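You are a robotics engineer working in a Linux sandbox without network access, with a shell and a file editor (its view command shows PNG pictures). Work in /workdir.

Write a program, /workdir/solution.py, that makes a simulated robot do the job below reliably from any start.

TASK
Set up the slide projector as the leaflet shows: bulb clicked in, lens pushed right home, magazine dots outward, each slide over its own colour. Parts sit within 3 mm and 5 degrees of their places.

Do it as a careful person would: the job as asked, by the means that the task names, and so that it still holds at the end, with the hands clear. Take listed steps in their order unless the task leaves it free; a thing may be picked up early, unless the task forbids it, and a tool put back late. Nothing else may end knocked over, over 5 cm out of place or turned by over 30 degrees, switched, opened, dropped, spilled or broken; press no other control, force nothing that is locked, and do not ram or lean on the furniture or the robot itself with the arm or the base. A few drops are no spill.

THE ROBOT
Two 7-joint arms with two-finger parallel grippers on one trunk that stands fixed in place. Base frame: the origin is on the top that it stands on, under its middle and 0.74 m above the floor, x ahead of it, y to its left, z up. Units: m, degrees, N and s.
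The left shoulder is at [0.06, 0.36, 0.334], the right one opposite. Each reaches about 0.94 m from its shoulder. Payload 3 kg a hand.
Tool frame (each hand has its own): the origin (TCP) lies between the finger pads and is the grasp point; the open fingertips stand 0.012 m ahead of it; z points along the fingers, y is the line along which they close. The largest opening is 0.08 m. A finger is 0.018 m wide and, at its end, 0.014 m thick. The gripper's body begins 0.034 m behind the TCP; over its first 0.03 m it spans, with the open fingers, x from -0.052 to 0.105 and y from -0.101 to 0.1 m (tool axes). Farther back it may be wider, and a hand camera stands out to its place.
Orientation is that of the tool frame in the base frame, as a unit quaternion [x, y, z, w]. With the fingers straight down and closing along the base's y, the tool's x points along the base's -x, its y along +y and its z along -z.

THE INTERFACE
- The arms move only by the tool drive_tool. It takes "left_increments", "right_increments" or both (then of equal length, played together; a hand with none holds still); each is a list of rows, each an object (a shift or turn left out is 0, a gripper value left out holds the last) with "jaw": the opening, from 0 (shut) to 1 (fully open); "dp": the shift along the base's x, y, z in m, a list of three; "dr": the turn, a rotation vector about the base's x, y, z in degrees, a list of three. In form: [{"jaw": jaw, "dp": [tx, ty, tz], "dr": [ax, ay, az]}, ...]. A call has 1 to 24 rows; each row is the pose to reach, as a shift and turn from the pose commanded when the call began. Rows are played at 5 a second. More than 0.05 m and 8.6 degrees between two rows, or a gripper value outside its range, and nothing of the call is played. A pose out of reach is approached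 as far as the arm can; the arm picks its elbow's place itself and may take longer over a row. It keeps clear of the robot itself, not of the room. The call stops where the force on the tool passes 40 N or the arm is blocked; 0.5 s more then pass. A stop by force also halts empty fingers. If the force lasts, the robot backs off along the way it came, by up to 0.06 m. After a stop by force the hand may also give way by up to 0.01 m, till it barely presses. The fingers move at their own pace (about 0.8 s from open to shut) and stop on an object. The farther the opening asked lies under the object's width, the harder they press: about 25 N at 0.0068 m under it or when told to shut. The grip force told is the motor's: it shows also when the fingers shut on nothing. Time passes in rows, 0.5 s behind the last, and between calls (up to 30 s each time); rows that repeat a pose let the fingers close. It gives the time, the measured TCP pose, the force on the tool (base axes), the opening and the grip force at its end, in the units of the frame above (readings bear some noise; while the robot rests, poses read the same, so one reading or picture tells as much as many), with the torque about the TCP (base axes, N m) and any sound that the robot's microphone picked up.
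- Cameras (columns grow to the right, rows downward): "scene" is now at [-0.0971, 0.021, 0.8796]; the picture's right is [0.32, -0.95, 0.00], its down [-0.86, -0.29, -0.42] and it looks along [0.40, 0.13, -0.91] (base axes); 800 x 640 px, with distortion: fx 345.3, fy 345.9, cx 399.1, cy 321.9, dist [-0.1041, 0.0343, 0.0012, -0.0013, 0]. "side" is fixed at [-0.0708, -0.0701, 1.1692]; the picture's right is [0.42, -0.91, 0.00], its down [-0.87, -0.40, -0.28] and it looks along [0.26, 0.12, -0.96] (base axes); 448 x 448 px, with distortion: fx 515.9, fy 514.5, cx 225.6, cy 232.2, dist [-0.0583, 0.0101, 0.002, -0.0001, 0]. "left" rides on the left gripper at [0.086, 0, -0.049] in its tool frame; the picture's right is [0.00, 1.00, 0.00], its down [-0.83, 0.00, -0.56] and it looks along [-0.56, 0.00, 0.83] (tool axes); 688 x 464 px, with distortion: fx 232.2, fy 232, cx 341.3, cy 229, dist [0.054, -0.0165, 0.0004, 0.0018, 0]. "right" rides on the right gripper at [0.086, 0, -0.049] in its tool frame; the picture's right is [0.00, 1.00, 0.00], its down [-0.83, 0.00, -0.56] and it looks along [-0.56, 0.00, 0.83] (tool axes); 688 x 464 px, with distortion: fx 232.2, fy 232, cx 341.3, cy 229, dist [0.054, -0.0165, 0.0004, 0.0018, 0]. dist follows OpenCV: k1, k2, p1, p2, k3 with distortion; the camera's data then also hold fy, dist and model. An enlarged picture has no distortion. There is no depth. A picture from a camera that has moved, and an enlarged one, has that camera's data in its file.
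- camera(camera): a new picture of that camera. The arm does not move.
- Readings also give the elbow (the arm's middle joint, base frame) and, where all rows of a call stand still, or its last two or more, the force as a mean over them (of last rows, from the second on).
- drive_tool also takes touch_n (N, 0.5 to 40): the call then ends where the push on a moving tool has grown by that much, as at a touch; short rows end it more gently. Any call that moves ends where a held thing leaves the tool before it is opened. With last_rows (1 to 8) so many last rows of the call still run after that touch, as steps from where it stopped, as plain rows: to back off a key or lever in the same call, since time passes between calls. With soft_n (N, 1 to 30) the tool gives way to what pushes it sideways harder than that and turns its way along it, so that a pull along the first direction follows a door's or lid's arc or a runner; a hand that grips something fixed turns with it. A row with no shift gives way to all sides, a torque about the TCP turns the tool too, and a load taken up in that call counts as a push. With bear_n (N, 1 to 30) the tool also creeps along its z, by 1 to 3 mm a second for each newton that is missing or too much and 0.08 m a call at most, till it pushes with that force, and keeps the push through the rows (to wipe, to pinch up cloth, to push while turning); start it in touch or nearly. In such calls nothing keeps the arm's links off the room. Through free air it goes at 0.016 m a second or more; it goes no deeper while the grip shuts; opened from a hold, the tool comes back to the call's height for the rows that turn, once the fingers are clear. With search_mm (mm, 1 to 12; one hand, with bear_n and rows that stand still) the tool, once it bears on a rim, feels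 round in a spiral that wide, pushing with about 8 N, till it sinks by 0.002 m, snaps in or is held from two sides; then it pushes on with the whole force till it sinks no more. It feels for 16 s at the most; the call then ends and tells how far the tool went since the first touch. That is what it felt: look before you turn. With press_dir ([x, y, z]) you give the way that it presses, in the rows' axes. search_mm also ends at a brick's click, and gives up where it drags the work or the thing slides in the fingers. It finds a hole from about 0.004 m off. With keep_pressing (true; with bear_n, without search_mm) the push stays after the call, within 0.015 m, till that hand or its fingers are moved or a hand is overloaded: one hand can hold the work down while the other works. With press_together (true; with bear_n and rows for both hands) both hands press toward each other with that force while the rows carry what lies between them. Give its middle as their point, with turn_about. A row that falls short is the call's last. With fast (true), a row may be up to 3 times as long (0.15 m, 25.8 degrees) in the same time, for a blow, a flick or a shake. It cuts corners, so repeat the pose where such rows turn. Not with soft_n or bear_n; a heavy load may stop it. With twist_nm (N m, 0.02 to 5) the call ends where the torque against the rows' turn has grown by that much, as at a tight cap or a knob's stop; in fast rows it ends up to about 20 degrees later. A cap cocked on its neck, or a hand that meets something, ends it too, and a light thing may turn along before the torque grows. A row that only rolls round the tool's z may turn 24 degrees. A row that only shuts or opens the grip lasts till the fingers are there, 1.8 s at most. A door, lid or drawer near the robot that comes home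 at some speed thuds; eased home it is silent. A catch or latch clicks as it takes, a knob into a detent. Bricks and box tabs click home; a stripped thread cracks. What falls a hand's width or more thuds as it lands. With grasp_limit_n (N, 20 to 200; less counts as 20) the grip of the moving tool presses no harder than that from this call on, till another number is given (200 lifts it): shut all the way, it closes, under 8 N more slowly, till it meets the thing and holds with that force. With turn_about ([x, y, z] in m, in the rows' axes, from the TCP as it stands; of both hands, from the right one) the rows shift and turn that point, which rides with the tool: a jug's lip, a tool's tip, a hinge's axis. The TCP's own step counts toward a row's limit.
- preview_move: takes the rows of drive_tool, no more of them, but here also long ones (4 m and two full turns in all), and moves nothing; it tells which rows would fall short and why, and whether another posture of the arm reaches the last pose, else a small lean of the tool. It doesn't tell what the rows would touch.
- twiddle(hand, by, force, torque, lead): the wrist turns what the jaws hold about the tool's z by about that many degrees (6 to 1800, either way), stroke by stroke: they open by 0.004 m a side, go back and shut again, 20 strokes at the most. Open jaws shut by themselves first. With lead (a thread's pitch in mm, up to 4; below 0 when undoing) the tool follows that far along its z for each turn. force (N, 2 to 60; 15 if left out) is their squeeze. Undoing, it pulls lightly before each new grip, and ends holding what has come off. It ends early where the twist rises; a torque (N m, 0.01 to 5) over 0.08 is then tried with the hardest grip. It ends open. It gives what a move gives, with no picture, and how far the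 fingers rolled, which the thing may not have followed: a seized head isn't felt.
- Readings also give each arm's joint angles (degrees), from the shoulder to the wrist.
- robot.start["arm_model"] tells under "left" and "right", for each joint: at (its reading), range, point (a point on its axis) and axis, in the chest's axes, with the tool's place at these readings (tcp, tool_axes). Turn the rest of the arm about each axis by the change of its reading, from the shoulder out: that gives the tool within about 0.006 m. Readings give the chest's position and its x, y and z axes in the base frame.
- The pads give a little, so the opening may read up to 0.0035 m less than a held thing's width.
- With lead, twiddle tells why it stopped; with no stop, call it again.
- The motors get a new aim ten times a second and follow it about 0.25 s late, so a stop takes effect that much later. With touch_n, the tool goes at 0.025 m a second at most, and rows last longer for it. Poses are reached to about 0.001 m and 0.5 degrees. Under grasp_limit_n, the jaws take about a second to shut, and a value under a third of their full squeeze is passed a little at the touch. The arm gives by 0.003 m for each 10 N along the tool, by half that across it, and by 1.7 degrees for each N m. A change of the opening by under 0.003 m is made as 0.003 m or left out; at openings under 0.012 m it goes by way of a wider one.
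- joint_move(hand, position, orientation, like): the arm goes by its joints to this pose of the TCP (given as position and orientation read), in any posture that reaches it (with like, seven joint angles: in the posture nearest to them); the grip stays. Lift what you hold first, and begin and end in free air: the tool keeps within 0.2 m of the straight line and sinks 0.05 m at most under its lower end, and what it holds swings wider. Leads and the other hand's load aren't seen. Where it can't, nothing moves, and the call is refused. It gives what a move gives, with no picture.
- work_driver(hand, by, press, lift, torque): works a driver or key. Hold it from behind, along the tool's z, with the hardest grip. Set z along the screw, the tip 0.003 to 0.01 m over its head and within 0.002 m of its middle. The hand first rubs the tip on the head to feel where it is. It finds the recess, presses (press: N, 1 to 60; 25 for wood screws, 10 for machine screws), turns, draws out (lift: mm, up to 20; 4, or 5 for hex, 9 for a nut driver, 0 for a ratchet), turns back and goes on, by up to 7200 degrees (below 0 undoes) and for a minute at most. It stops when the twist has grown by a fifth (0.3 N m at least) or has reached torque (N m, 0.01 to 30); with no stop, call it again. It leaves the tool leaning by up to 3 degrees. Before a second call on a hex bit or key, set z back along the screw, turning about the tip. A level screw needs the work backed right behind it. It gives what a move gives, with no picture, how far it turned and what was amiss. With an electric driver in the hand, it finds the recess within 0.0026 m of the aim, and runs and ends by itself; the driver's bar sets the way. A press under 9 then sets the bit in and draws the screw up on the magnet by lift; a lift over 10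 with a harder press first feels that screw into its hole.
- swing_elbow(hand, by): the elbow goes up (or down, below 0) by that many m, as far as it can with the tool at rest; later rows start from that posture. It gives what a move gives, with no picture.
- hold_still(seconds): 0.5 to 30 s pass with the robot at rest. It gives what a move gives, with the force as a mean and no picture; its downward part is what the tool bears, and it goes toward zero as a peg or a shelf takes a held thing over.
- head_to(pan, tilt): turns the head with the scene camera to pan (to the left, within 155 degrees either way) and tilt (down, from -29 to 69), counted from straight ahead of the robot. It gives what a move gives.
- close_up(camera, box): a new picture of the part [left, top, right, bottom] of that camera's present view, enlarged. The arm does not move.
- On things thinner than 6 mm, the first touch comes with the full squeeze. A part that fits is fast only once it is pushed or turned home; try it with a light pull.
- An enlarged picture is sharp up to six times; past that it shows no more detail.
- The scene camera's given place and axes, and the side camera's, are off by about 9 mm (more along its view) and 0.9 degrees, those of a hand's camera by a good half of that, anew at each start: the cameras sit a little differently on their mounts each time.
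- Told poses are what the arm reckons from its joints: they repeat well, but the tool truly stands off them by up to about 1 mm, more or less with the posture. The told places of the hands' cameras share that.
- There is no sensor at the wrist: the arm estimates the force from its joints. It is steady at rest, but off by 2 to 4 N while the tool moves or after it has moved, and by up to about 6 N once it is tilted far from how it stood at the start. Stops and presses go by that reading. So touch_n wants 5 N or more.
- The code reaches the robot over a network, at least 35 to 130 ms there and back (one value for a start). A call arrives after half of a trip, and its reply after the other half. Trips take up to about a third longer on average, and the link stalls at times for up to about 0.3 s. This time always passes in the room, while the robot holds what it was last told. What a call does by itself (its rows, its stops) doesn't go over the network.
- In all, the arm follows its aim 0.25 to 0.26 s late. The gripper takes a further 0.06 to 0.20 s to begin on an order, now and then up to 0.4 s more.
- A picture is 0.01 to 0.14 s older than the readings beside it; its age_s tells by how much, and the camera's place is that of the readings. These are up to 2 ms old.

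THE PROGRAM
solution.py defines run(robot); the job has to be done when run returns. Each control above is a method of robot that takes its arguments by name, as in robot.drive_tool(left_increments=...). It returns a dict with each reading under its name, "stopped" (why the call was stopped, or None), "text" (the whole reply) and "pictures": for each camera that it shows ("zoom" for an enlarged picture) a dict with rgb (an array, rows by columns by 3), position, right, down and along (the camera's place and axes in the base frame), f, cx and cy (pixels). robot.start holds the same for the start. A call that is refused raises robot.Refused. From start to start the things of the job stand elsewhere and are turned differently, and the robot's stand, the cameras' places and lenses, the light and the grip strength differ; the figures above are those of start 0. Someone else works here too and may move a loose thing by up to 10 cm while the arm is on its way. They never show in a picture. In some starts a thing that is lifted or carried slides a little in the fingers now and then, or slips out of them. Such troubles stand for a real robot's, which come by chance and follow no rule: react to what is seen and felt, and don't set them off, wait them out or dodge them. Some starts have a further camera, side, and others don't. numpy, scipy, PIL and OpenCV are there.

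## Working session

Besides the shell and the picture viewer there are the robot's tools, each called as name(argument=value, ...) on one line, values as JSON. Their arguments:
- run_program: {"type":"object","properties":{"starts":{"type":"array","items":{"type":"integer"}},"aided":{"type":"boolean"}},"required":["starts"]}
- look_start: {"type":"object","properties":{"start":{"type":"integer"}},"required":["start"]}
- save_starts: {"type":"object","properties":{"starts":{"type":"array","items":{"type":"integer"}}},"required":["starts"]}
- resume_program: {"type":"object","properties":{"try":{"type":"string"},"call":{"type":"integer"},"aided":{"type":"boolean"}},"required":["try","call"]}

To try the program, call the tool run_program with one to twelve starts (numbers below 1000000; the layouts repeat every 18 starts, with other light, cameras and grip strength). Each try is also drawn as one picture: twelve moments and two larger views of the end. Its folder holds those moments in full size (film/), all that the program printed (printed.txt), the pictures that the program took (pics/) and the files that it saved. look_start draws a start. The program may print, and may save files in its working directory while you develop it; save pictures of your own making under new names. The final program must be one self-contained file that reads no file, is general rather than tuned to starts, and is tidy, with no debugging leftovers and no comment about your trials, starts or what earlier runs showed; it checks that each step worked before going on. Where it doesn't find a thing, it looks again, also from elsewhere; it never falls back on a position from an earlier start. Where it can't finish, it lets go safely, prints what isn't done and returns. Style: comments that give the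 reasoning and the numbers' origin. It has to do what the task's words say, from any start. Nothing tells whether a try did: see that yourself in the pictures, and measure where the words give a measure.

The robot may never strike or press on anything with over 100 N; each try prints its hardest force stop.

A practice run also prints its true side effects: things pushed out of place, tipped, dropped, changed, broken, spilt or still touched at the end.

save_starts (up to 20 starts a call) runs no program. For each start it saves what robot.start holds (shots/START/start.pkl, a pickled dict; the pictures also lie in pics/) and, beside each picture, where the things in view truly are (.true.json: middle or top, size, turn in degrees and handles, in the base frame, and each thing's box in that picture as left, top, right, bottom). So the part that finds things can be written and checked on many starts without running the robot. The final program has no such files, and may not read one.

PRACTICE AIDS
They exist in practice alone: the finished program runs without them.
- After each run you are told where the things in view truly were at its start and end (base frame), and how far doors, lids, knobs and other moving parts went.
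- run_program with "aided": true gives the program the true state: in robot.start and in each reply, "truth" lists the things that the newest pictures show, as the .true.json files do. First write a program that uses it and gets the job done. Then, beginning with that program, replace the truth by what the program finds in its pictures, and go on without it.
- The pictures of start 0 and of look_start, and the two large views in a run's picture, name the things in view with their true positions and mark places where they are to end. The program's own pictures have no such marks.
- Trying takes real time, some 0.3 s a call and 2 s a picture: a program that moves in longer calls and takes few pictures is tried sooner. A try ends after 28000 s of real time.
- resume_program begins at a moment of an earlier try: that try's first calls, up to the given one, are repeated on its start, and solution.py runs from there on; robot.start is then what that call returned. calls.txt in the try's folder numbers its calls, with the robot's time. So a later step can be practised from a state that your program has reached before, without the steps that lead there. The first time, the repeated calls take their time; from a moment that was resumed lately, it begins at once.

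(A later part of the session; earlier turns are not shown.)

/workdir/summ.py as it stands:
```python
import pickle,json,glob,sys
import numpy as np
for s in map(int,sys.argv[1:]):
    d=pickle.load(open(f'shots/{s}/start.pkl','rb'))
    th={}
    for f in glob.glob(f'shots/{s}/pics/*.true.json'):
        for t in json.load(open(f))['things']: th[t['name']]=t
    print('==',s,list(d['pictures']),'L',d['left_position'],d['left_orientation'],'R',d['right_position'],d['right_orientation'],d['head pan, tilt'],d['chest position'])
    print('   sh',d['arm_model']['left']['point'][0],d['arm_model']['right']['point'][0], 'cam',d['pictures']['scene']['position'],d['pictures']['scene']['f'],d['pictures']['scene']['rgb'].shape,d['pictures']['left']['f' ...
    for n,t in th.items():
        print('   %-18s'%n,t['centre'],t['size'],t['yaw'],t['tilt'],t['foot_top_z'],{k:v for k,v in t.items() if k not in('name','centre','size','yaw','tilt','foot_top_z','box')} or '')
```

View /workdir/v/m0.png

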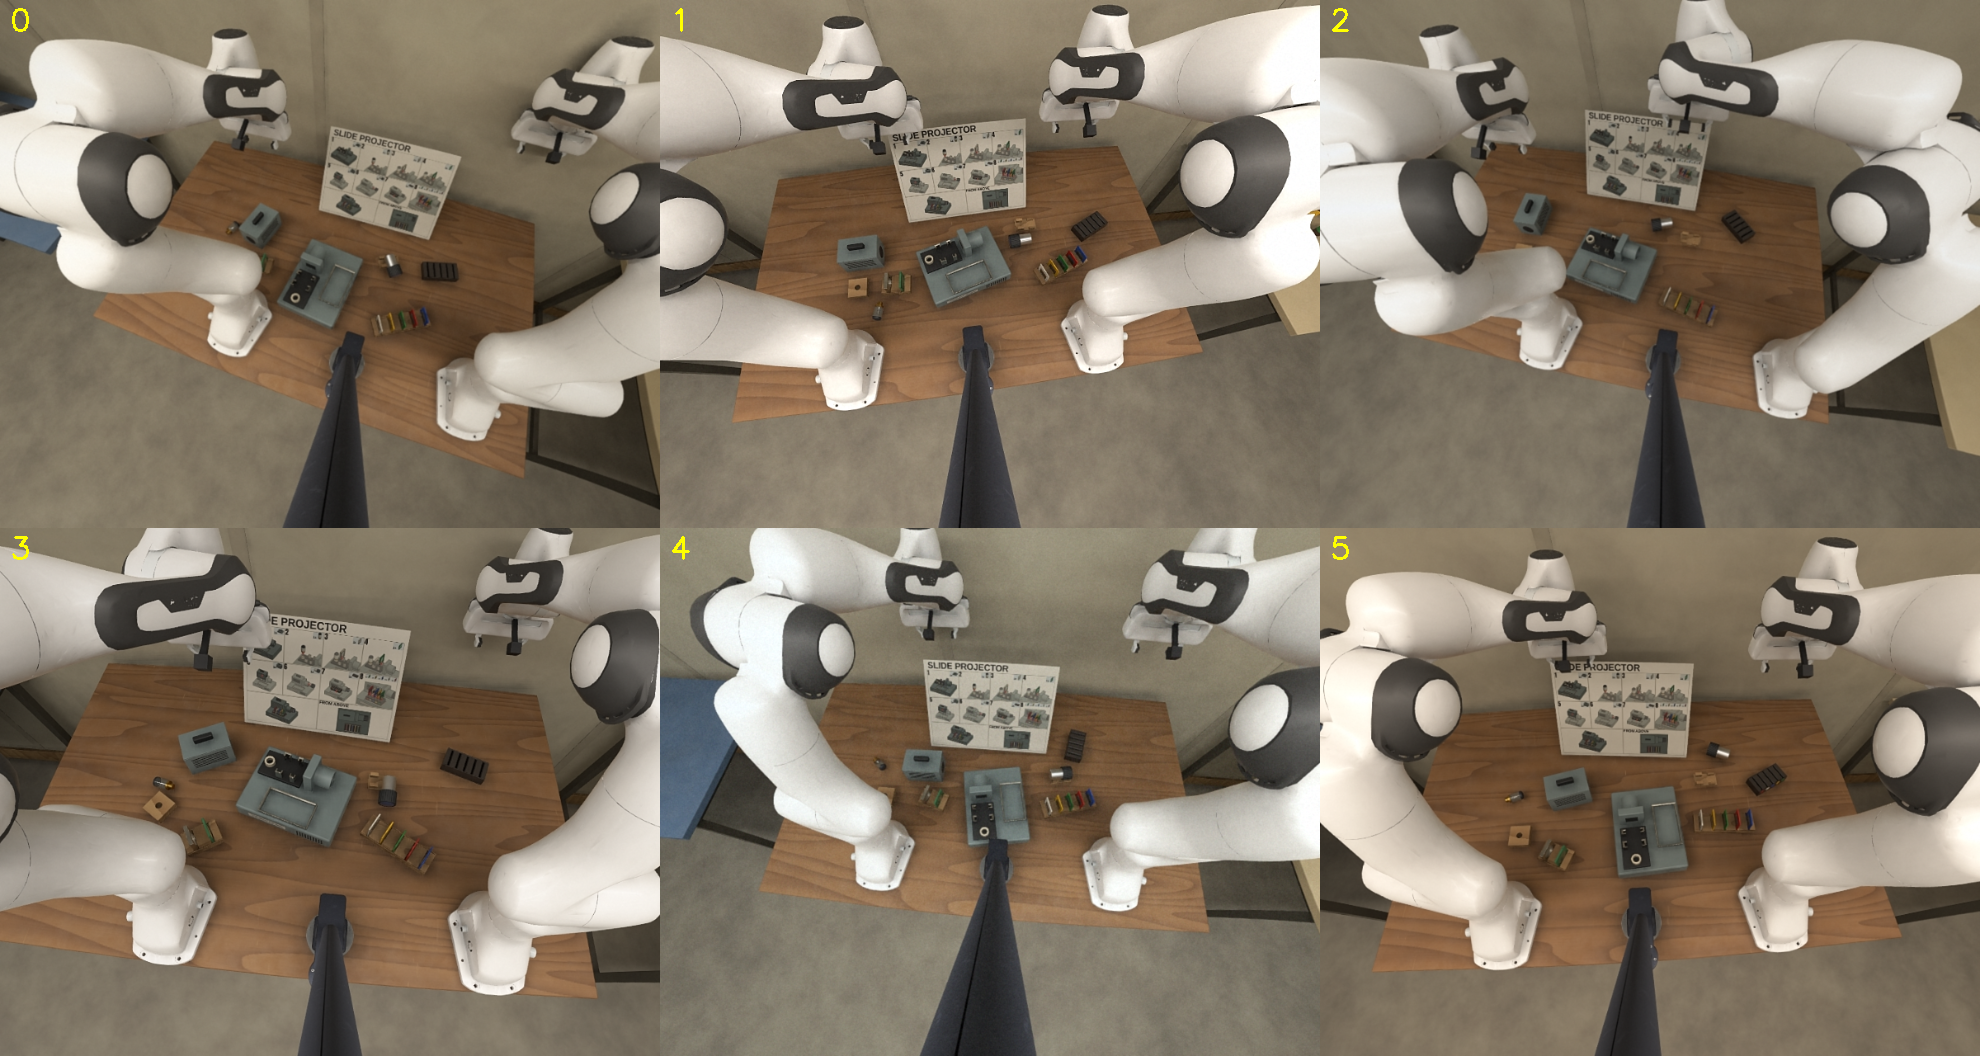

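View /workdir/v/m1.png

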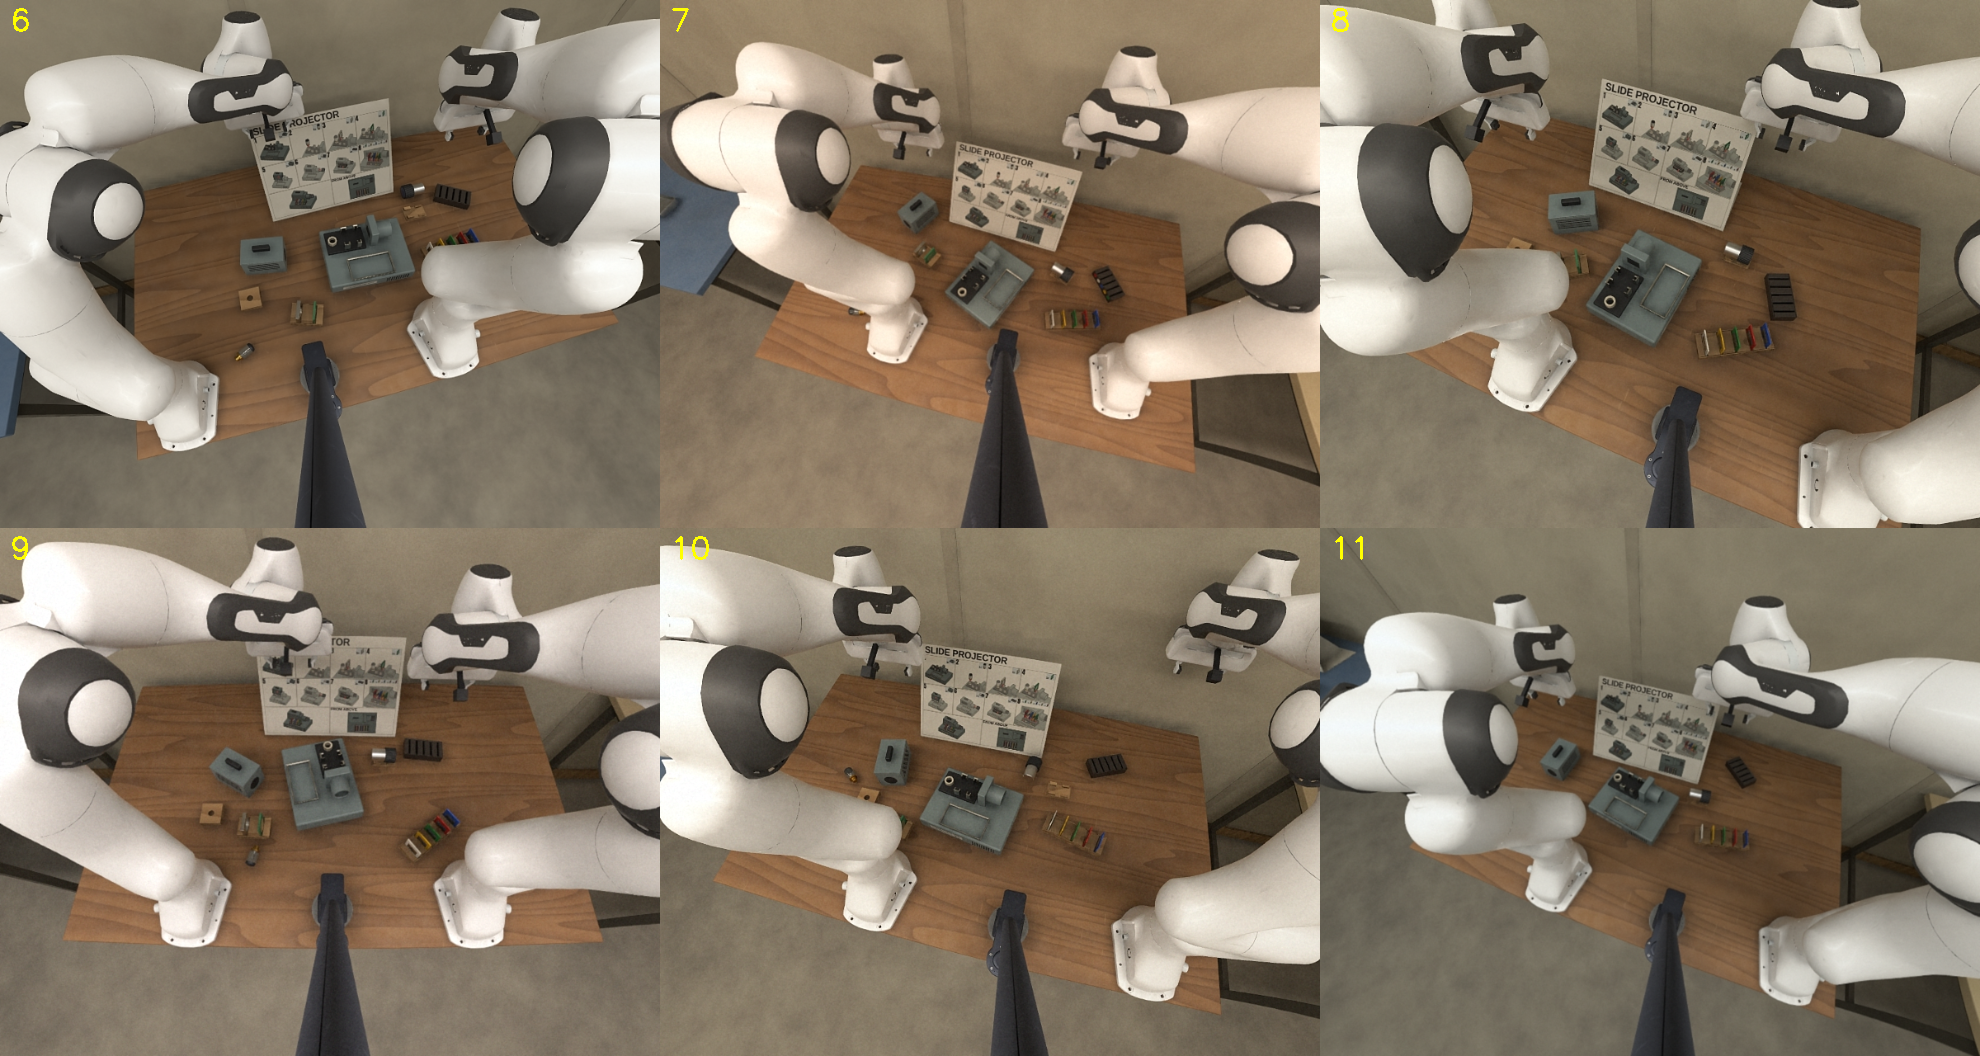

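View /workdir/v/m2.png

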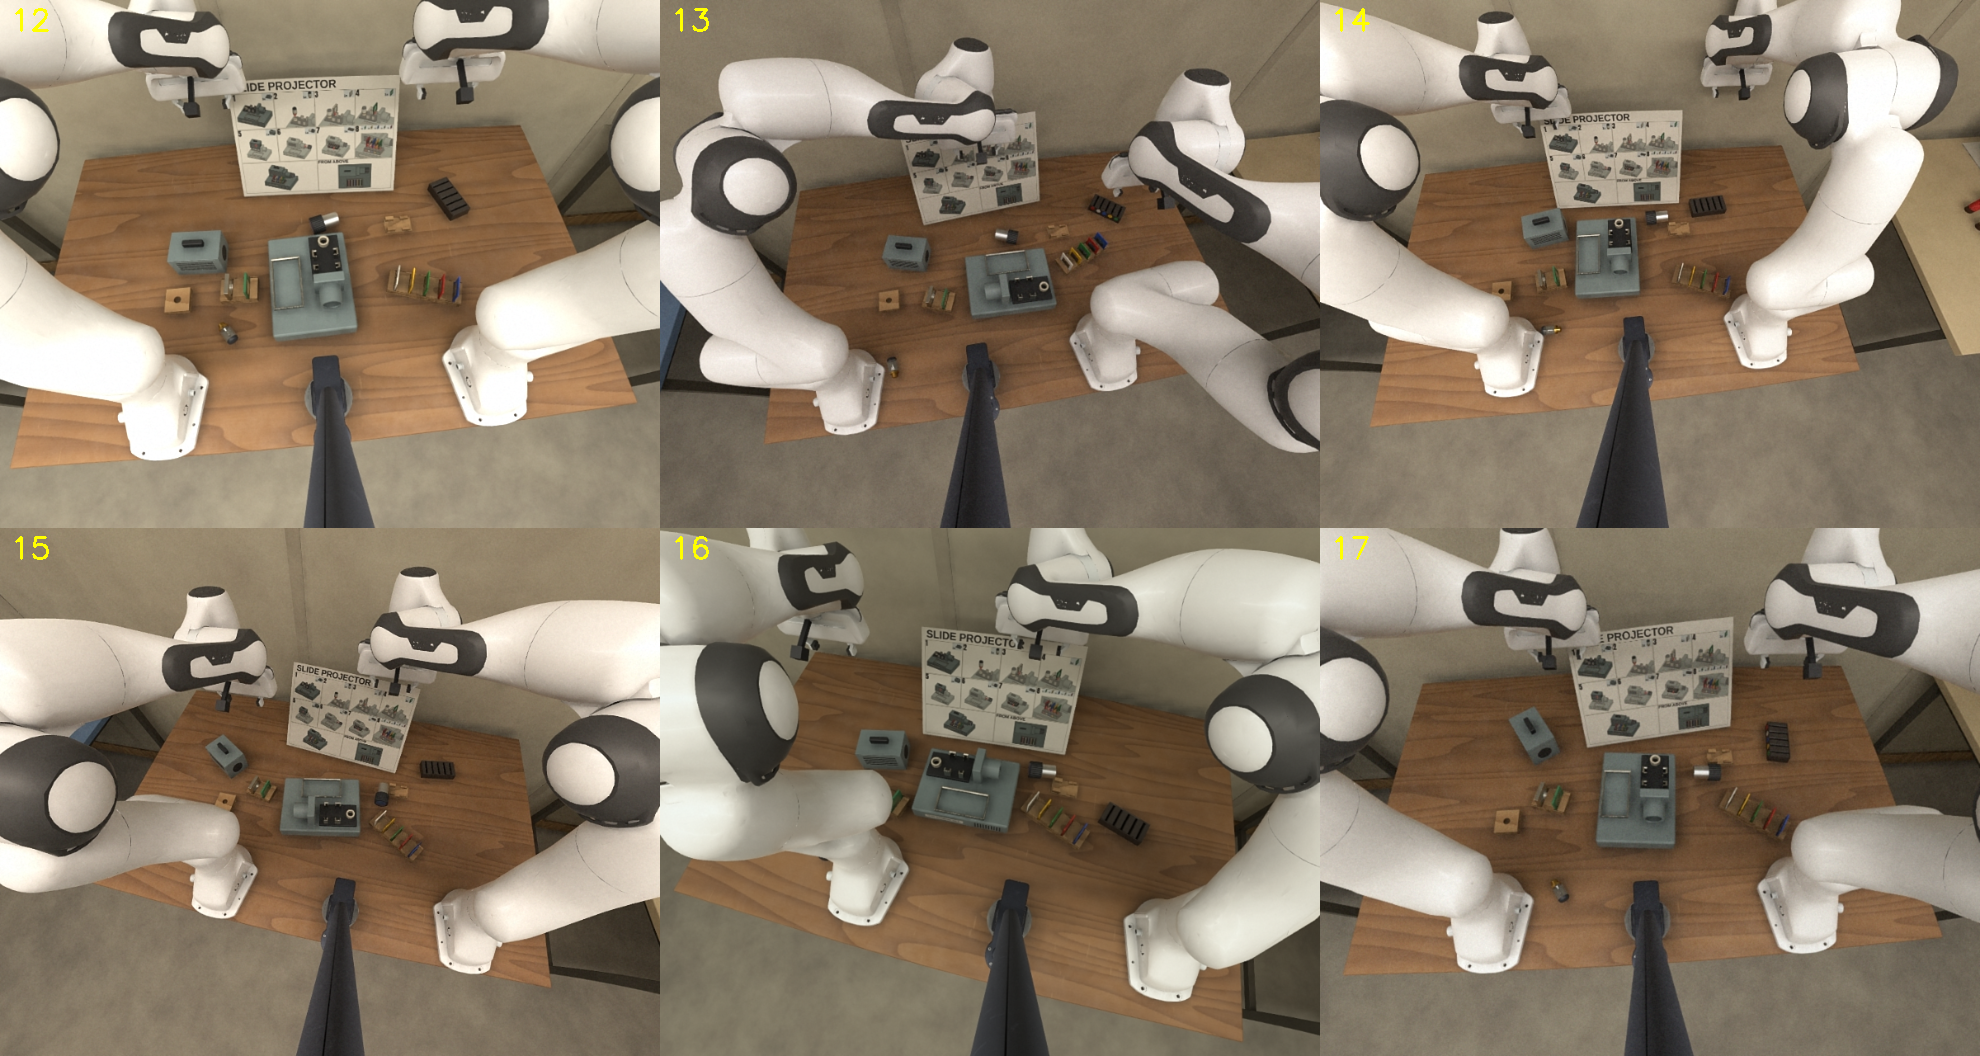

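save_starts(starts=[18,19,20,21,22,26,33,36,38,44,51])

```text
shots/18: start.pkl, pics/000_scene.true.json, pics/000_right.true.json, pics/000_left.true.json, pics/000_side.true.json
shots/19: start.pkl, pics/000_scene.true.json, pics/000_right.true.json, pics/000_left.true.json, pics/000_side.true.json
shots/20: start.pkl, pics/000_scene.true.json, pics/000_right.true.json, pics/000_left.true.json, pics/000_side.true.json
shots/21: start.pkl, pics/000_scene.true.json, pics/000_right.true.json, pics/000_left.true.json, pics/000_side.true.json
shots/22: start.pkl, pics/000_scene.true.json, pics/000_right.true.json, pics/000_left.true.json, pics/000_side.true.json
shots/26: start.pkl, pics/000_scene.true.json, pics/000_right.true.json, pics/000_left.true.json, pics/000_side.true.json
shots/33: start.pkl, pics/000_scene.true.json, pics/000_right.true.json, pics/000_left.true.json, pics/000_side.true.json
shots/36: start.pkl, pics/000_scene.true.json, pics/000_right.true.json, pics/000_left.true.json, pics/000_side.true.json
shots/38: start.pkl, pics/000_scene.true.json, pics/000_right.true.json, pics/000_left.true.json, pics/000_side.true.json
shots/44: start.pkl, pics/000_scene.true.json, pics/000_right.true.json, pics/000_left.true.json, pics/000_side.true.json
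shots/51: start.pkl, pics/000_scene.true.json, pics/000_right.true.json, pics/000_left.true.json, pics/000_side.true.json
```

```bash
cd /workdir; python3 summ.py 18 19 20 26 33 36 38 44 51 | grep -E "==|sh |projector|projection|magazine|red"
```

```text
== 18 ['scene', 'right', 'left', 'side'] L [0.4332, 0.5133, 0.327] [0.0, 1.0, 0.0, 0.0] R [0.6947, -0.3601, 0.2411] [0.0, 1.0, 0.0, 0.001] [16.5, 62.6] [0.0002, -0.0002, 0.334]
   sh [0.06, 0.36, 0.0] [0.06, -0.36, 0.0] cam [-0.0933  0.0197  0.8822] 351.7 (640, 800, 3) 232.2 (464, 688, 3)
   slide projector    [0.215, 0.152, 0.059] [0.25, 0.19, 0.118] -6.0 0 [0.0, 0.118] 
   projection lens    [0.347, -0.053, 0.028] [0.072, 0.046, 0.046] -145.0 14 [-0.004, 0.06] 
   slide magazine     [0.382, -0.212, 0.014] [0.118, 0.058, 0.028] 105.0 0 [0.0, 0.028] 
   red slide          [0.189, -0.155, 0.029] [0.003, 0.05, 0.05] -62.0 0 [0.004, 0.054] 
   projector bulb     [0.315, 0.535, 0.014] [0.028, 0.028, 0.057] 85.0 90 [0.0, 0.028] 
== 19 ['scene', 'right', 'left', 'side'] L [0.6077, 0.1412, 0.3206] [0.0, 1.0, 0.0, 0.0] R [0.4289, -0.292, 0.2663] [0.0, 1.0, 0.0, 0.0] [-4.0, 65.7] [0.0001, 0.0001, 0.334]
   sh [0.06, 0.36, 0.0] [0.06, -0.36, 0.0] cam [-0.0951 -0.0045  0.8785] 430.3 (640, 800, 3) 232.2 (464, 688, 3)
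   slide projector    [0.288, 0.007, 0.059] [0.25, 0.19, 0.118] -74.0 0 [0.0, 0.118] 
   projection lens    [0.357, -0.192, 0.023] [0.072, 0.046, 0.046] 94.0 0 [0.0, 0.046] 
   slide magazine     [0.385, -0.448, 0.014] [0.118, 0.058, 0.028] 116.0 0 [0.0, 0.028] 
   red slide          [0.262, -0.343, 0.029] [0.003, 0.05, 0.05] -71.0 0 [0.004, 0.054] 
   projector bulb     [0.176, 0.28, 0.014] [0.028, 0.028, 0.057] 34.0 90 [0.0, 0.028] 
== 20 ['scene', 'right', 'left', 'side'] L [0.4189, 0.4823, 0.3721] [-0.001, 1.0, -0.001, 0.0] R [0.6186, 0.0461, 0.3113] [0.0, 1.0, 0.0, -0.001] [14.6, 63.4] [-0.0001, 0.0001, 0.334]
   sh [0.06, 0.36, 0.0] [0.06, -0.36, 0.0] cam [-0.0939  0.0172  0.8812] 333.9 (640, 800, 3) 232.2 (464, 688, 3)
   slide projector    [0.271, 0.219, 0.059] [0.25, 0.19, 0.118] -100.0 0 [0.0, 0.118] 
   projection lens    [0.458, 0.084, 0.023] [0.072, 0.046, 0.046] 111.0 0 [0.0, 0.046] 
   slide magazine     [0.506, -0.188, 0.014] [0.118, 0.058, 0.028] 43.0 0 [0.0, 0.028] 
   red slide          [0.167, -0.084, 0.029] [0.003, 0.05, 0.05] -103.0 0 [0.004, 0.054] 
== 26 ['scene', 'right', 'left', 'side'] L [0.4891, 0.49, 0.3017] [0.0, 1.0, 0.0, 0.0] R [0.5334, 0.0257, 0.3674] [0.0, 1.0, 0.0, 0.0] [17.8, 61.5] [-0.0, -0.0, 0.3339]
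   sh [0.06, 0.36, 0.0] [0.06, -0.36, 0.0] cam [-0.0924  0.0216  0.8836] 347.5 (640, 800, 3) 232.2 (464, 688, 3)
   slide projector    [0.287, 0.183, 0.059] [0.25, 0.19, 0.118] -8.0 0 [0.0, 0.118] 
   projection lens    [0.463, -0.007, 0.03] [0.072, 0.046, 0.046] -93.0 0 [0.007, 0.053] 
   slide magazine     [0.387, -0.141, 0.014] [0.118, 0.058, 0.028] 21.0 0 [0.0, 0.028] 
   red slide          [0.25, -0.096, 0.029] [0.003, 0.05, 0.05] -62.0 0 [0.004, 0.054] 
== 33 ['scene', 'right', 'left', 'side'] L [0.4953, 0.4057, 0.3207] [0.0, 1.0, 0.0, 0.001] R [0.5591, -0.0503, 0.3553] [0.0, 1.0, 0.0, 0.0] [10.1, 62.5] [-0.0001, 0.0, 0.3341]
   sh [0.06, 0.36, 0.0] [0.06, -0.36, 0.0] cam [-0.0914  0.0122  0.8824] 449.4 (640, 800, 3) 232.2 (464, 688, 3)
   slide projector    [0.304, 0.12, 0.059] [0.25, 0.19, 0.118] 100.0 0 [0.0, 0.118] 
   projection lens    [0.392, -0.072, 0.023] [0.072, 0.046, 0.046] 179.0 0 [0.0, 0.046] 
   slide magazine     [0.536, -0.259, 0.014] [0.118, 0.058, 0.028] 98.0 0 [0.0, 0.028] 
   red slide          [0.236, -0.162, 0.029] [0.003, 0.05, 0.05] -125.0 0 [0.004, 0.054] 
== 36 ['scene', 'right', 'left', 'side'] L [0.4234, 0.3664, 0.3411] [0.0, 1.0, 0.0, 0.0] R [0.6942, -0.3602, 0.241] [0.004, 1.0, -0.001, -0.002] [12.6, 64.5] [-0.0001, -0.0, 0.334]
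   sh [0.06, 0.36, 0.0] [0.06, -0.36, 0.0] cam [-0.0948  0.0146  0.88  ] 391.9 (640, 800, 3) 232.2 (464, 688, 3)
   slide projector    [0.215, 0.152, 0.059] [0.25, 0.19, 0.118] -6.0 0 [0.0, 0.118] 
   projection lens    [0.347, -0.053, 0.028] [0.072, 0.046, 0.046] -145.0 14 [-0.004, 0.06] 
   slide magazine     [0.382, -0.212, 0.014] [0.118, 0.058, 0.028] 105.0 0 [0.0, 0.028] 
   red slide          [0.189, -0.155, 0.029] [0.003, 0.05, 0.05] -62.0 0 [0.004, 0.054] 
   projector bulb     [0.315, 0.535, 0.014] [0.028, 0.028, 0.057] 85.0 90 [0.0, 0.028] 
== 38 ['scene', 'right', 'left', 'side'] L [0.3074, 0.4779, 0.3365] [0.0, 1.0, 0.0, 0.0] R [0.6119, 0.0509, 0.3067] [-0.001, 1.0, 0.0, 0.0] [16.6, 63.0] [-0.0001, -0.0001, 0.3341]
   sh [0.06, 0.36, 0.0] [0.06, -0.36, 0.0] cam [-0.094   0.0197  0.8817] 359.6 (640, 800, 3) 232.2 (464, 688, 3)
   slide projector    [0.271, 0.219, 0.059] [0.25, 0.19, 0.118] -100.0 0 [0.0, 0.118] 
   projection lens    [0.458, 0.084, 0.023] [0.072, 0.046, 0.046] 111.0 0 [0.0, 0.046] 
   slide magazine     [0.506, -0.188, 0.014] [0.118, 0.058, 0.028] 43.0 0 [0.0, 0.028] 
   red slide          [0.167, -0.084, 0.029] [0.003, 0.05, 0.05] -103.0 0 [0.004, 0.054] 
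== 44 ['scene', 'right', 'left', 'side'] L [0.4962, 0.4693, 0.2858] [0.0, 1.0, 0.001, 0.0] R [0.5562, 0.0627, 0.3336] [0.0, 1.0, 0.0, 0.0] [20.6, 61.9] [0.0, -0.0001, 0.3339]
   sh [0.06, 0.36, 0.0] [0.06, -0.36, 0.0] cam [-0.0941  0.0247  0.8831] 421.7 (640, 800, 3) 232.2 (464, 688, 3)
   slide projector    [0.287, 0.183, 0.059] [0.25, 0.19, 0.118] -8.0 0 [0.0, 0.118] 
   projection lens    [0.463, -0.007, 0.03] [0.072, 0.046, 0.046] -93.0 0 [0.007, 0.053] 
   slide magazine     [0.388, -0.141, 0.014] [0.118, 0.058, 0.028] 21.0 0 [0.0, 0.028] 
   red slide          [0.25, -0.096, 0.029] [0.003, 0.05, 0.05] -62.0 0 [0.004, 0.054] 
   projector bulb     [0.136, 0.537, 0.014] [0.028, 0.028, 0.057] 153.0 90 [0.0, 0.028] 
== 51 ['scene', 'right', 'left', 'side'] L [0.4991, 0.4499, 0.2894] [0.0, 1.0, 0.0, 0.0] R [0.6099, -0.0502, 0.2915] [0.0, 1.0, 0.0, 0.0] [12.1, 61.8] [0.0002, 0.0, 0.3341]
   sh [0.06, 0.36, 0.0] [0.06, -0.36, 0.0] cam [-0.0909  0.0147  0.8832] 368.2 (640, 800, 3) 232.2 (464, 688, 3)
   slide projector    [0.304, 0.12, 0.059] [0.25, 0.19, 0.118] 100.0 0 [0.0, 0.118] 
   projection lens    [0.392, -0.072, 0.023] [0.072, 0.046, 0.046] 179.0 0 [0.0, 0.046] 
   slide magazine     [0.536, -0.259, 0.014] [0.118, 0.058, 0.028] 98.0 0 [0.0, 0.028] 
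   red slide          [0.236, -0.162, 0.029] [0.003, 0.05, 0.05] -125.0 0 [0.004, 0.054] 
```

```bash
cd /workdir; cat > solution.py <<'E'
import numpy as np, time
from scipy.spatial.transform import Rotation as Rot
def show(r):
    print({k:v for k,v in r.items() if k not in('pictures','text','truth')}, list(r.get('pictures',{})))
    print('TEXT',r['text'])
def run(robot):
    print([a for a in dir(robot) if not a.startswith('_')])
    t=time.time()
    r=robot.drive_tool(left_increments=[{"dp":[-0.03*i,0,0]} for i in range(1,6)])
    print(time.time()-t); show(r); t=time.time()
    r=robot.preview_move(left_increments=[{"dp":[-0.1,0.1,-0.2]},{"dp":[-0.2,0.2,-0.3]},{"dp":[-0.3,0.2,-0.3],"dr":[0,0,90]}])
    print(time.time()-t); show(r); t=time.time()
    r=robot.joint_move(hand="right",position=[0.35,-0.3,0.25],orientation=[1,0,0,0])
    print(time.time()-t); show(r); t=time.time()
    r=robot.camera(camera="right")
    print(time.time()-t); show(r); t=time.time()
    print({k:v for k,v in r['pictures']['right'].items() if k!='rgb'})
    r=robot.close_up(camera="right",box=[200,100,500,300])
    print(time.time()-t); show(r); t=time.time()
    print({k:v for k,v in r['pictures']['zoom'].items() if k!='rgb'},r['pictures']['zoom']['rgb'].shape)
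    r=robot.close_up(camera="right",box=[0,0,688,464])
    print({k:v for k,v in r['pictures']['zoom'].items() if k!='rgb'},r['pictures']['zoom']['rgb'].shape)
    r=robot.close_up(camera="right",box=[300,100,400,400])
    print({k:v for k,v in r['pictures']['zoom'].items() if k!='rgb'},r['pictures']['zoom']['rgb'].shape)
    r=robot.head_to(pan=0,tilt=60)
    print(time.time()-t); show(r); t=time.time()
    r=robot.hold_still(seconds=1)
    print(time.time()-t); show(r); t=time.time()
    try:
        r=robot.joint_move(hand="left",position=[0.06,0.5,0.05],orientation=[0,1,0,0])
        show(r)
    except robot.Refused as e: print('refused',e)
E
```

```text
(no output)
```

run_program(starts=[1])

```text
start 1: the program ran to its end; ended at 9 s after 10 calls; force stops 0; side effects: none; picture: runs/004_start1/film.png
truly, at the start (base frame, m): slide projector middle [0.288, 0.007, 0.059], turned -74.0 degrees; condenser lens middle [0.256, 0.244, 0.03], turned -93.0 degrees; heat filter middle [0.254, 0.2, 0.03], turned -93.0 degrees; lamp house cover middle [0.367, 0.328, 0.048], turned -89.0 degrees; projection lens middle [0.357, -0.192, 0.023], turned 94.0 degrees; slide magazine middle [0.385, -0.448, 0.014], turned 116.0 degrees; red slide middle [0.262, -0.343, 0.029], turned -71.0 degrees; white slide middle [0.226, -0.242, 0.029], turned -71.0 degrees; blue slide middle [0.274, -0.377, 0.029], turned -71.0 degrees; yellow slide middle [0.238, -0.276, 0.029], turned -71.0 degrees; green slide middle [0.25, -0.31, 0.029], turned -71.0 degrees; projector bulb middle [0.176, 0.28, 0.014], turned 34.0 degrees; leaflet middle [0.588, -0.028, 0.133], turned -88.0 degrees; lens cradle middle [0.425, -0.225, 0.008], turned -90.0 degrees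; slide rack middle [0.25, -0.31, 0.009], turned -71.0 degrees; glass rack middle [0.255, 0.222, 0.01], turned -93.0 degrees
truly, at the end (base frame, m): slide projector middle [0.288, 0.007, 0.059], turned -74.0 degrees; condenser lens middle [0.256, 0.244, 0.03], turned -93.0 degrees; heat filter middle [0.254, 0.2, 0.03], turned -93.0 degrees; lamp house cover middle [0.367, 0.328, 0.048], turned -89.0 degrees; projection lens middle [0.357, -0.192, 0.023], turned 94.0 degrees; slide magazine middle [0.385, -0.448, 0.014], turned 116.0 degrees; red slide middle [0.262, -0.343, 0.029], turned -71.0 degrees; white slide middle [0.226, -0.242, 0.029], turned -71.0 degrees; blue slide middle [0.274, -0.377, 0.029], turned -71.0 degrees; yellow slide middle [0.238, -0.276, 0.029], turned -71.0 degrees; green slide middle [0.25, -0.31, 0.029], turned -71.0 degrees; projector bulb middle [0.176, 0.28, 0.014], turned 34.0 degrees; slide rack middle [0.25, -0.31, 0.009], turned -71.0 degrees; lens cradle middle [0.425, -0.225, 0.008], turned -90.0 degrees; glass rack middle [0.255, 0.222, 0.01], turned -93.0 degrees; leaflet middle [0.588, -0.028, 0.133], turned -88.0 degrees
t_position: [0.3853, 0.1621, 0.3209]
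left_orientation: [-0.001, 1.0, 0.0, 0.0]
left_force: [-0.6, -0.6, -0.5]
left_wrist_torque: [-0.01, 0.01, 0.18]
left_width: 0.08
left_grip_force: 0.1
left_joint angles: [22.3, -29.1, 8.5, 149.1, 4.8, 59.9, 27.4]
left_elbow: [-0.021, 0.3799, 0.65]
right_position: [0.3498, -0.3004, 0.2498]
right_orientation: [1.0, 0.001, 0.002, 0.002]
right_force: [0.1, 0.8, -1.1]
right_wrist_torque: [-0.19, -0.02, 0.06]
right_width: 0.08
right_grip_force: 0.0
right_joint angles: [70.2, -72.9, -59.1, 163.9, -56.3, 81.7, -123.8]
right_elbow: [0.0291, -0.6561, 0.4681]
chest position: [0.0001, 0.0001, 0.334]
chest axes: [[1.0, 0.0, 0.0], [0.0, 1.0, 0.0], [0.0, 0.0, 1.0]]
head pan, tilt: [0.0, 60.0]
0.38544297218322754
{'stopped': None, 'time': 8.6, 'left_position': [0.3853, 0.1621, 0.3209], 'left_orientation': [-0.001, 1.0, 0.0, 0.0], 'left_force': [-0.7, -0.7, -0.6], 'left_mean force': [-0.68, -0.54, -0.57], 'left_wrist_torque': [0.0, 0.0, 0.19], 'left_width': 0.08, 'left_grip_force': 0.0, 'left_joint angles': [22.3, -29.1, 8.5, 149.1, 4.8, 59.9, 27.4], 'left_elbow': [-0.021, 0.3799, 0.65], 'right_position': [0.3498, -0.3004, 0.2498], 'right_orientation': [1.0, 0.001, 0.002, 0.002], 'right_force': [0.2, 0.7, -1.1], 'right_mean force': [0.13, 0.76, -0.97], 'right_wrist_torque': [-0.18, -0.01, 0.05], 'right_width': 0.08, 'right_grip_force': 0.0, 'right_joint angles': [70.2, -72.9, -59.1, 163.9, -56.3, 81.6, -123.8], 'right_elbow': [0.0291, -0.6561, 0.4681], 'chest position': [0.0001, 0.0001, 0.334], 'chest axes': [[1.0, 0.0, 0.0], [0.0, 1.0, 0.0], [0.0, 0.0, 1.0]], 'head pan, tilt': [0.0, 60.0]} []
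TEXT time: 8.6
left_position: [0.3853, 0.1621, 0.3209]
left_orientation: [-0.001, 1.0, 0.0, 0.0]
left_force: [-0.7, -0.7, -0.6]
left_mean force: [-0.68, -0.54, -0.57]
left_wrist_torque: [0.0, 0.0, 0.19]
left_width: 0.08
left_grip_force: 0.0
left_joint angles: [22.3, -29.1, 8.5, 149.1, 4.8, 59.9, 27.4]
left_elbow: [-0.021, 0.3799, 0.65]
right_position: [0.3498, -0.3004, 0.2498]
right_orientation: [1.0, 0.001, 0.002, 0.002]
right_force: [0.2, 0.7, -1.1]
right_mean force: [0.13, 0.76, -0.97]
right_wrist_torque: [-0.18, -0.01, 0.05]
right_width: 0.08
right_grip_force: 0.0
right_joint angles: [70.2, -72.9, -59.1, 163.9, -56.3, 81.6, -123.8]
right_elbow: [0.0291, -0.6561, 0.4681]
chest position: [0.0001, 0.0001, 0.334]
chest axes: [[1.0, 0.0, 0.0], [0.0, 1.0, 0.0], [0.0, 0.0, 1.0]]
head pan, tilt: [0.0, 60.0]
refused it found no way there; nothing moved
```

```bash
cd /workdir; grep -vE "^(left_|right_|chest|head pan)" runs/004_start1/printed.txt | cut -c1-1100 | head -50; cat runs/004_start1/calls.txt; ls runs/004_start1/pics
```

```text
['Refused', 'start']
0.49779629707336426
{'stopped': None, 'time': 1.6, 'left_position': [0.3849, 0.1617, 0.3209], 'left_orientation': [-0.001, 1.0, 0.0, 0.002], 'left_force': [-0.4, -0.4, -0.6], 'left_wrist_torque': [0.01, 0.05, 0.17], 'left_width': 0.08, 'left_grip_force': 0.0, 'left_joint angles': [22.4, -29.4, 8.6, 149.3, 4.8, 59.7, 27.5], 'left_elbow': [-0.0221, 0.3809, 0.649], 'right_position': [0.5349, -0.3402, 0.3198], 'right_orientation': [0.0, 1.0, 0.0, 0.0], 'right_force': [-0.6, 0.6, -0.6], 'right_wrist_torque': [0.0, -0.04, 0.07], 'right_width': 0.08, 'right_grip_force': 0.1, 'right_joint angles': [2.2, -11.5, 0.2, 133.4, 0.1, 58.1, 2.3], 'right_elbow': [0.078, -0.3589, 0.6599], "left joints allow a turn about the tool's z of":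 [290.0, -130.0], 'chest position': [0.0001, 0.0001, 0.334], 'chest axes': [[1.0, 0.0, 0.0], [0.0, 1.0, 0.0], [0.0, 0.0, 1.0]], 'head pan, tilt': [-8.2, 65.7]} []
TEXT time: 1.6
left joints allow a turn about the tool's z of: [290.0, -130.0]
0.2184770107269287
{'stopped': None, 'left hand would fall short': 'row 1, 2, 3 (row 1: joint 2, 4 at its end (1 is at the shoulder); short by 0.022 m and 0.0 degrees; no clear posture reaches the last pose from here)'} []
TEXT left hand would fall short: row 1, 2, 3 (row 1: joint 2, 4 at its end (1 is at the shoulder); short by 0.022 m and 0.0 degrees; no clear posture reaches the last pose from here)
1.0479285717010498
{'stopped': None, 'time': 5.5, 'left_position': [0.3853, 0.1621, 0.321], 'left_orientation': [-0.001, 1.0, 0.0, 0.0], 'left_force': [-0.8, -0.4, -0.6], 'left_wrist_torque': [-0.03, 0.0, 0.18], 'left_width': 0.08, 'left_grip_force': 0.1, 'left_joint angles': [22.3, -29.1, 8.5, 149.1, 4.8, 59.9, 27.4], 'left_elbow': [-0.021, 0.3799, 0.65], 'right_position': [0.3497, -0.3002, 0.2497], 'right_orientation': [1.0, 0.002, 0.002, 0.002], 'right_force': [0.1, 0.8, -0.9], 'right_wrist_torque': [-0.2, -0.02, 0.06], 'right_width': 0.08, 'right_grip_force': 0.1, 'right_joint angles': [70.3, -72.9, -59.1, 163.9, -56.3, 81.7, -123.9], 'right_elbow': [0.029, -0.6569, 0.467], 'chest position': [0.0001, 0.0001, 0.334], 'chest axes': [[1.0, 0.0001, 0.0], [-0.0001, 1.0, 0.0], [0.0, 0.0, 1.0]], 'head pan, tilt': [-8.2, 65.7]} []
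TEXT time: 5.5
1.011122465133667
{'stopped': None, 'taken': ''} ['right']
TEXT taken
{'position': array([ 0.4349, -0.2998,  0.2987]), 'right': array([ 0.004 , -1.    ,  0.0019]), 'down': array([-0.8283, -0.0023,  0.5601]), 'along': array([-0.5601, -0.0039, -0.8283]), 'f': 232.2, 'cx': 341.3, 'cy': 229.0, 'fy': 232.0, 'dist': array([ 0.054 , -0.0165,  0.0004,  0.0018,  0.    ]), 'model': 'radial', 'age_s': 0.025}
0.4631333351135254
{'stopped': None, '2.32 times; it has an f, cx and cy of its own': ''} ['zoom']
TEXT 2.32 times; it has an f, cx and cy of its own
{'position': array([ 0.4349, -0.2999,  0.2987]), 'right': array([ 0.0034, -1.    ,  0.0019]), 'down': array([-0.8283, -0.0018,  0.5601]), 'along': array([-0.5601, -0.0035, -0.8283]), 'f': 537.7, 'cx': 325.8, 'cy': 294.8, 'age_s': 0.025} (459, 688, 3)
{'position': array([ 0.4349, -0.2999,  0.2987]), 'right': array([ 0.0031, -1.    ,  0.0018]), 'down': array([-0.8283, -0.0015,  0.5601]), 'along': array([-0.5601, -0.0033, -0.8283]), 'f': 229.2, 'cx': 344.7, 'cy': 226.4, 'age_s': 0.039} (459, 688, 3)
{'position': array([ 0.4349, -0.3   ,  0.2987]), 'right': array([ 0.0027, -1.    ,  0.0018]), 'down': array([-0.8283, -0.0013,  0.5602]), 'along': array([-0.5602, -0.003 , -0.8283]), 'f': 361.8, 'cx': 330.5, 'cy': 198.3, 'age_s': 0.039} (459, 688, 3)
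1.2206885814666748
{'stopped': None, 'time': 7.0, 'left_position': [0.3853, 0.1621, 0.3209], 'left_orientation': [-0.001, 1.0, 0.0, 0.0], 'left_force': [-0.6, -0.6, -0.5], 'left_wrist_torque': [-0.01, 0.01, 0.18], 'left_width': 0.08, 'left_grip_force': 0.1, 'left_joint angles': [22.3, -29.1, 8.5, 149.1, 4.8, 59.9, 27.4], 'left_elbow': [-0.021, 0.3799, 0.65], 'right_position': [0.3498, -0.3004, 0.2498], 'right_orientation': [1.0, 0.001, 0.002, 0.002], 'right_force': [0.1, 0.8, -1.1], 'right_wrist_torque': [-0.19, -0.02, 0.06], 'right_width': 0.08, 'right_grip_force': 0.0, 'right_joint angles': [70.2, -72.9, -59.1, 163.9, -56.3, 81.7, -123.8], 'right_elbow': [0.0291, -0.6561, 0.4681], 'chest position': [0.0001, 0.0001, 0.334], 'chest axes': [[1.0, 0.0, 0.0], [0.0, 1.0, 0.0], [0.0, 0.0, 1.0]], 'head pan, tilt': [0.0, 60.0]} []
TEXT time: 7.0
0.38544297218322754
{'stopped': None, 'time': 8.6, 'left_position': [0.3853, 0.1621, 0.3209], 'left_orientation': [-0.001, 1.0, 0.0, 0.0], 'left_force': [-0.7, -0.7, -0.6], 'left_mean force': [-0.68, -0.54, -0.57], 'left_wrist_torque': [0.0, 0.0, 0.19], 'left_width': 0.08, 'left_grip_force': 0.0, 'left_joint angles': [22.3, -29.1, 8.5, 149.1, 4.8, 59.9, 27.4], 'left_elbow': [-0.021, 0.3799, 0.65], 'right_position': [0.3498, -0.3004, 0.2498], 'right_orientation': [1.0, 0.001, 0.002, 0.002], 'right_force': [0.2, 0.7, -1.1], 'right_mean force': [0.13, 0.76, -0.97], 'right_wrist_torque': [-0.18, -0.01, 0.05], 'right_width': 0.08, 'right_grip_force': 0.0, 'right_joint angles': [70.2, -72.9, -59.1, 163.9, -56.3, 81.6, -123.8], 'right_elbow': [0.0291, -0.6561, 0.4681], 'chest position': [0.0001, 0.0001, 0.334], 'chest axes': [[1.0, 0.0, 0.0], [0.0, 1.0, 0.0], [0.0, 0.0, 1.0]], 'head pan, tilt': [0.0, 60.0]} []
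TEXT time: 8.6
refused it found no way there; nothing moved
1 1.6 s drive_tool
2 1.7 s preview_move
3 5.5 s joint_move
4 5.5 s camera
5 5.6 s close_up
6 5.7 s close_up
7 5.8 s close_up
8 7.0 s head_to
9 8.6 s hold_still
000_left.json
000_left.png
000_right.json
000_right.png
000_scene.json
000_scene.png
000_side.json
000_side.png
005_right.json
005_right.png
006_zoom.json
006_zoom.png
007_zoom.json
007_zoom.png
008_zoom.json
008_zoom.png
```

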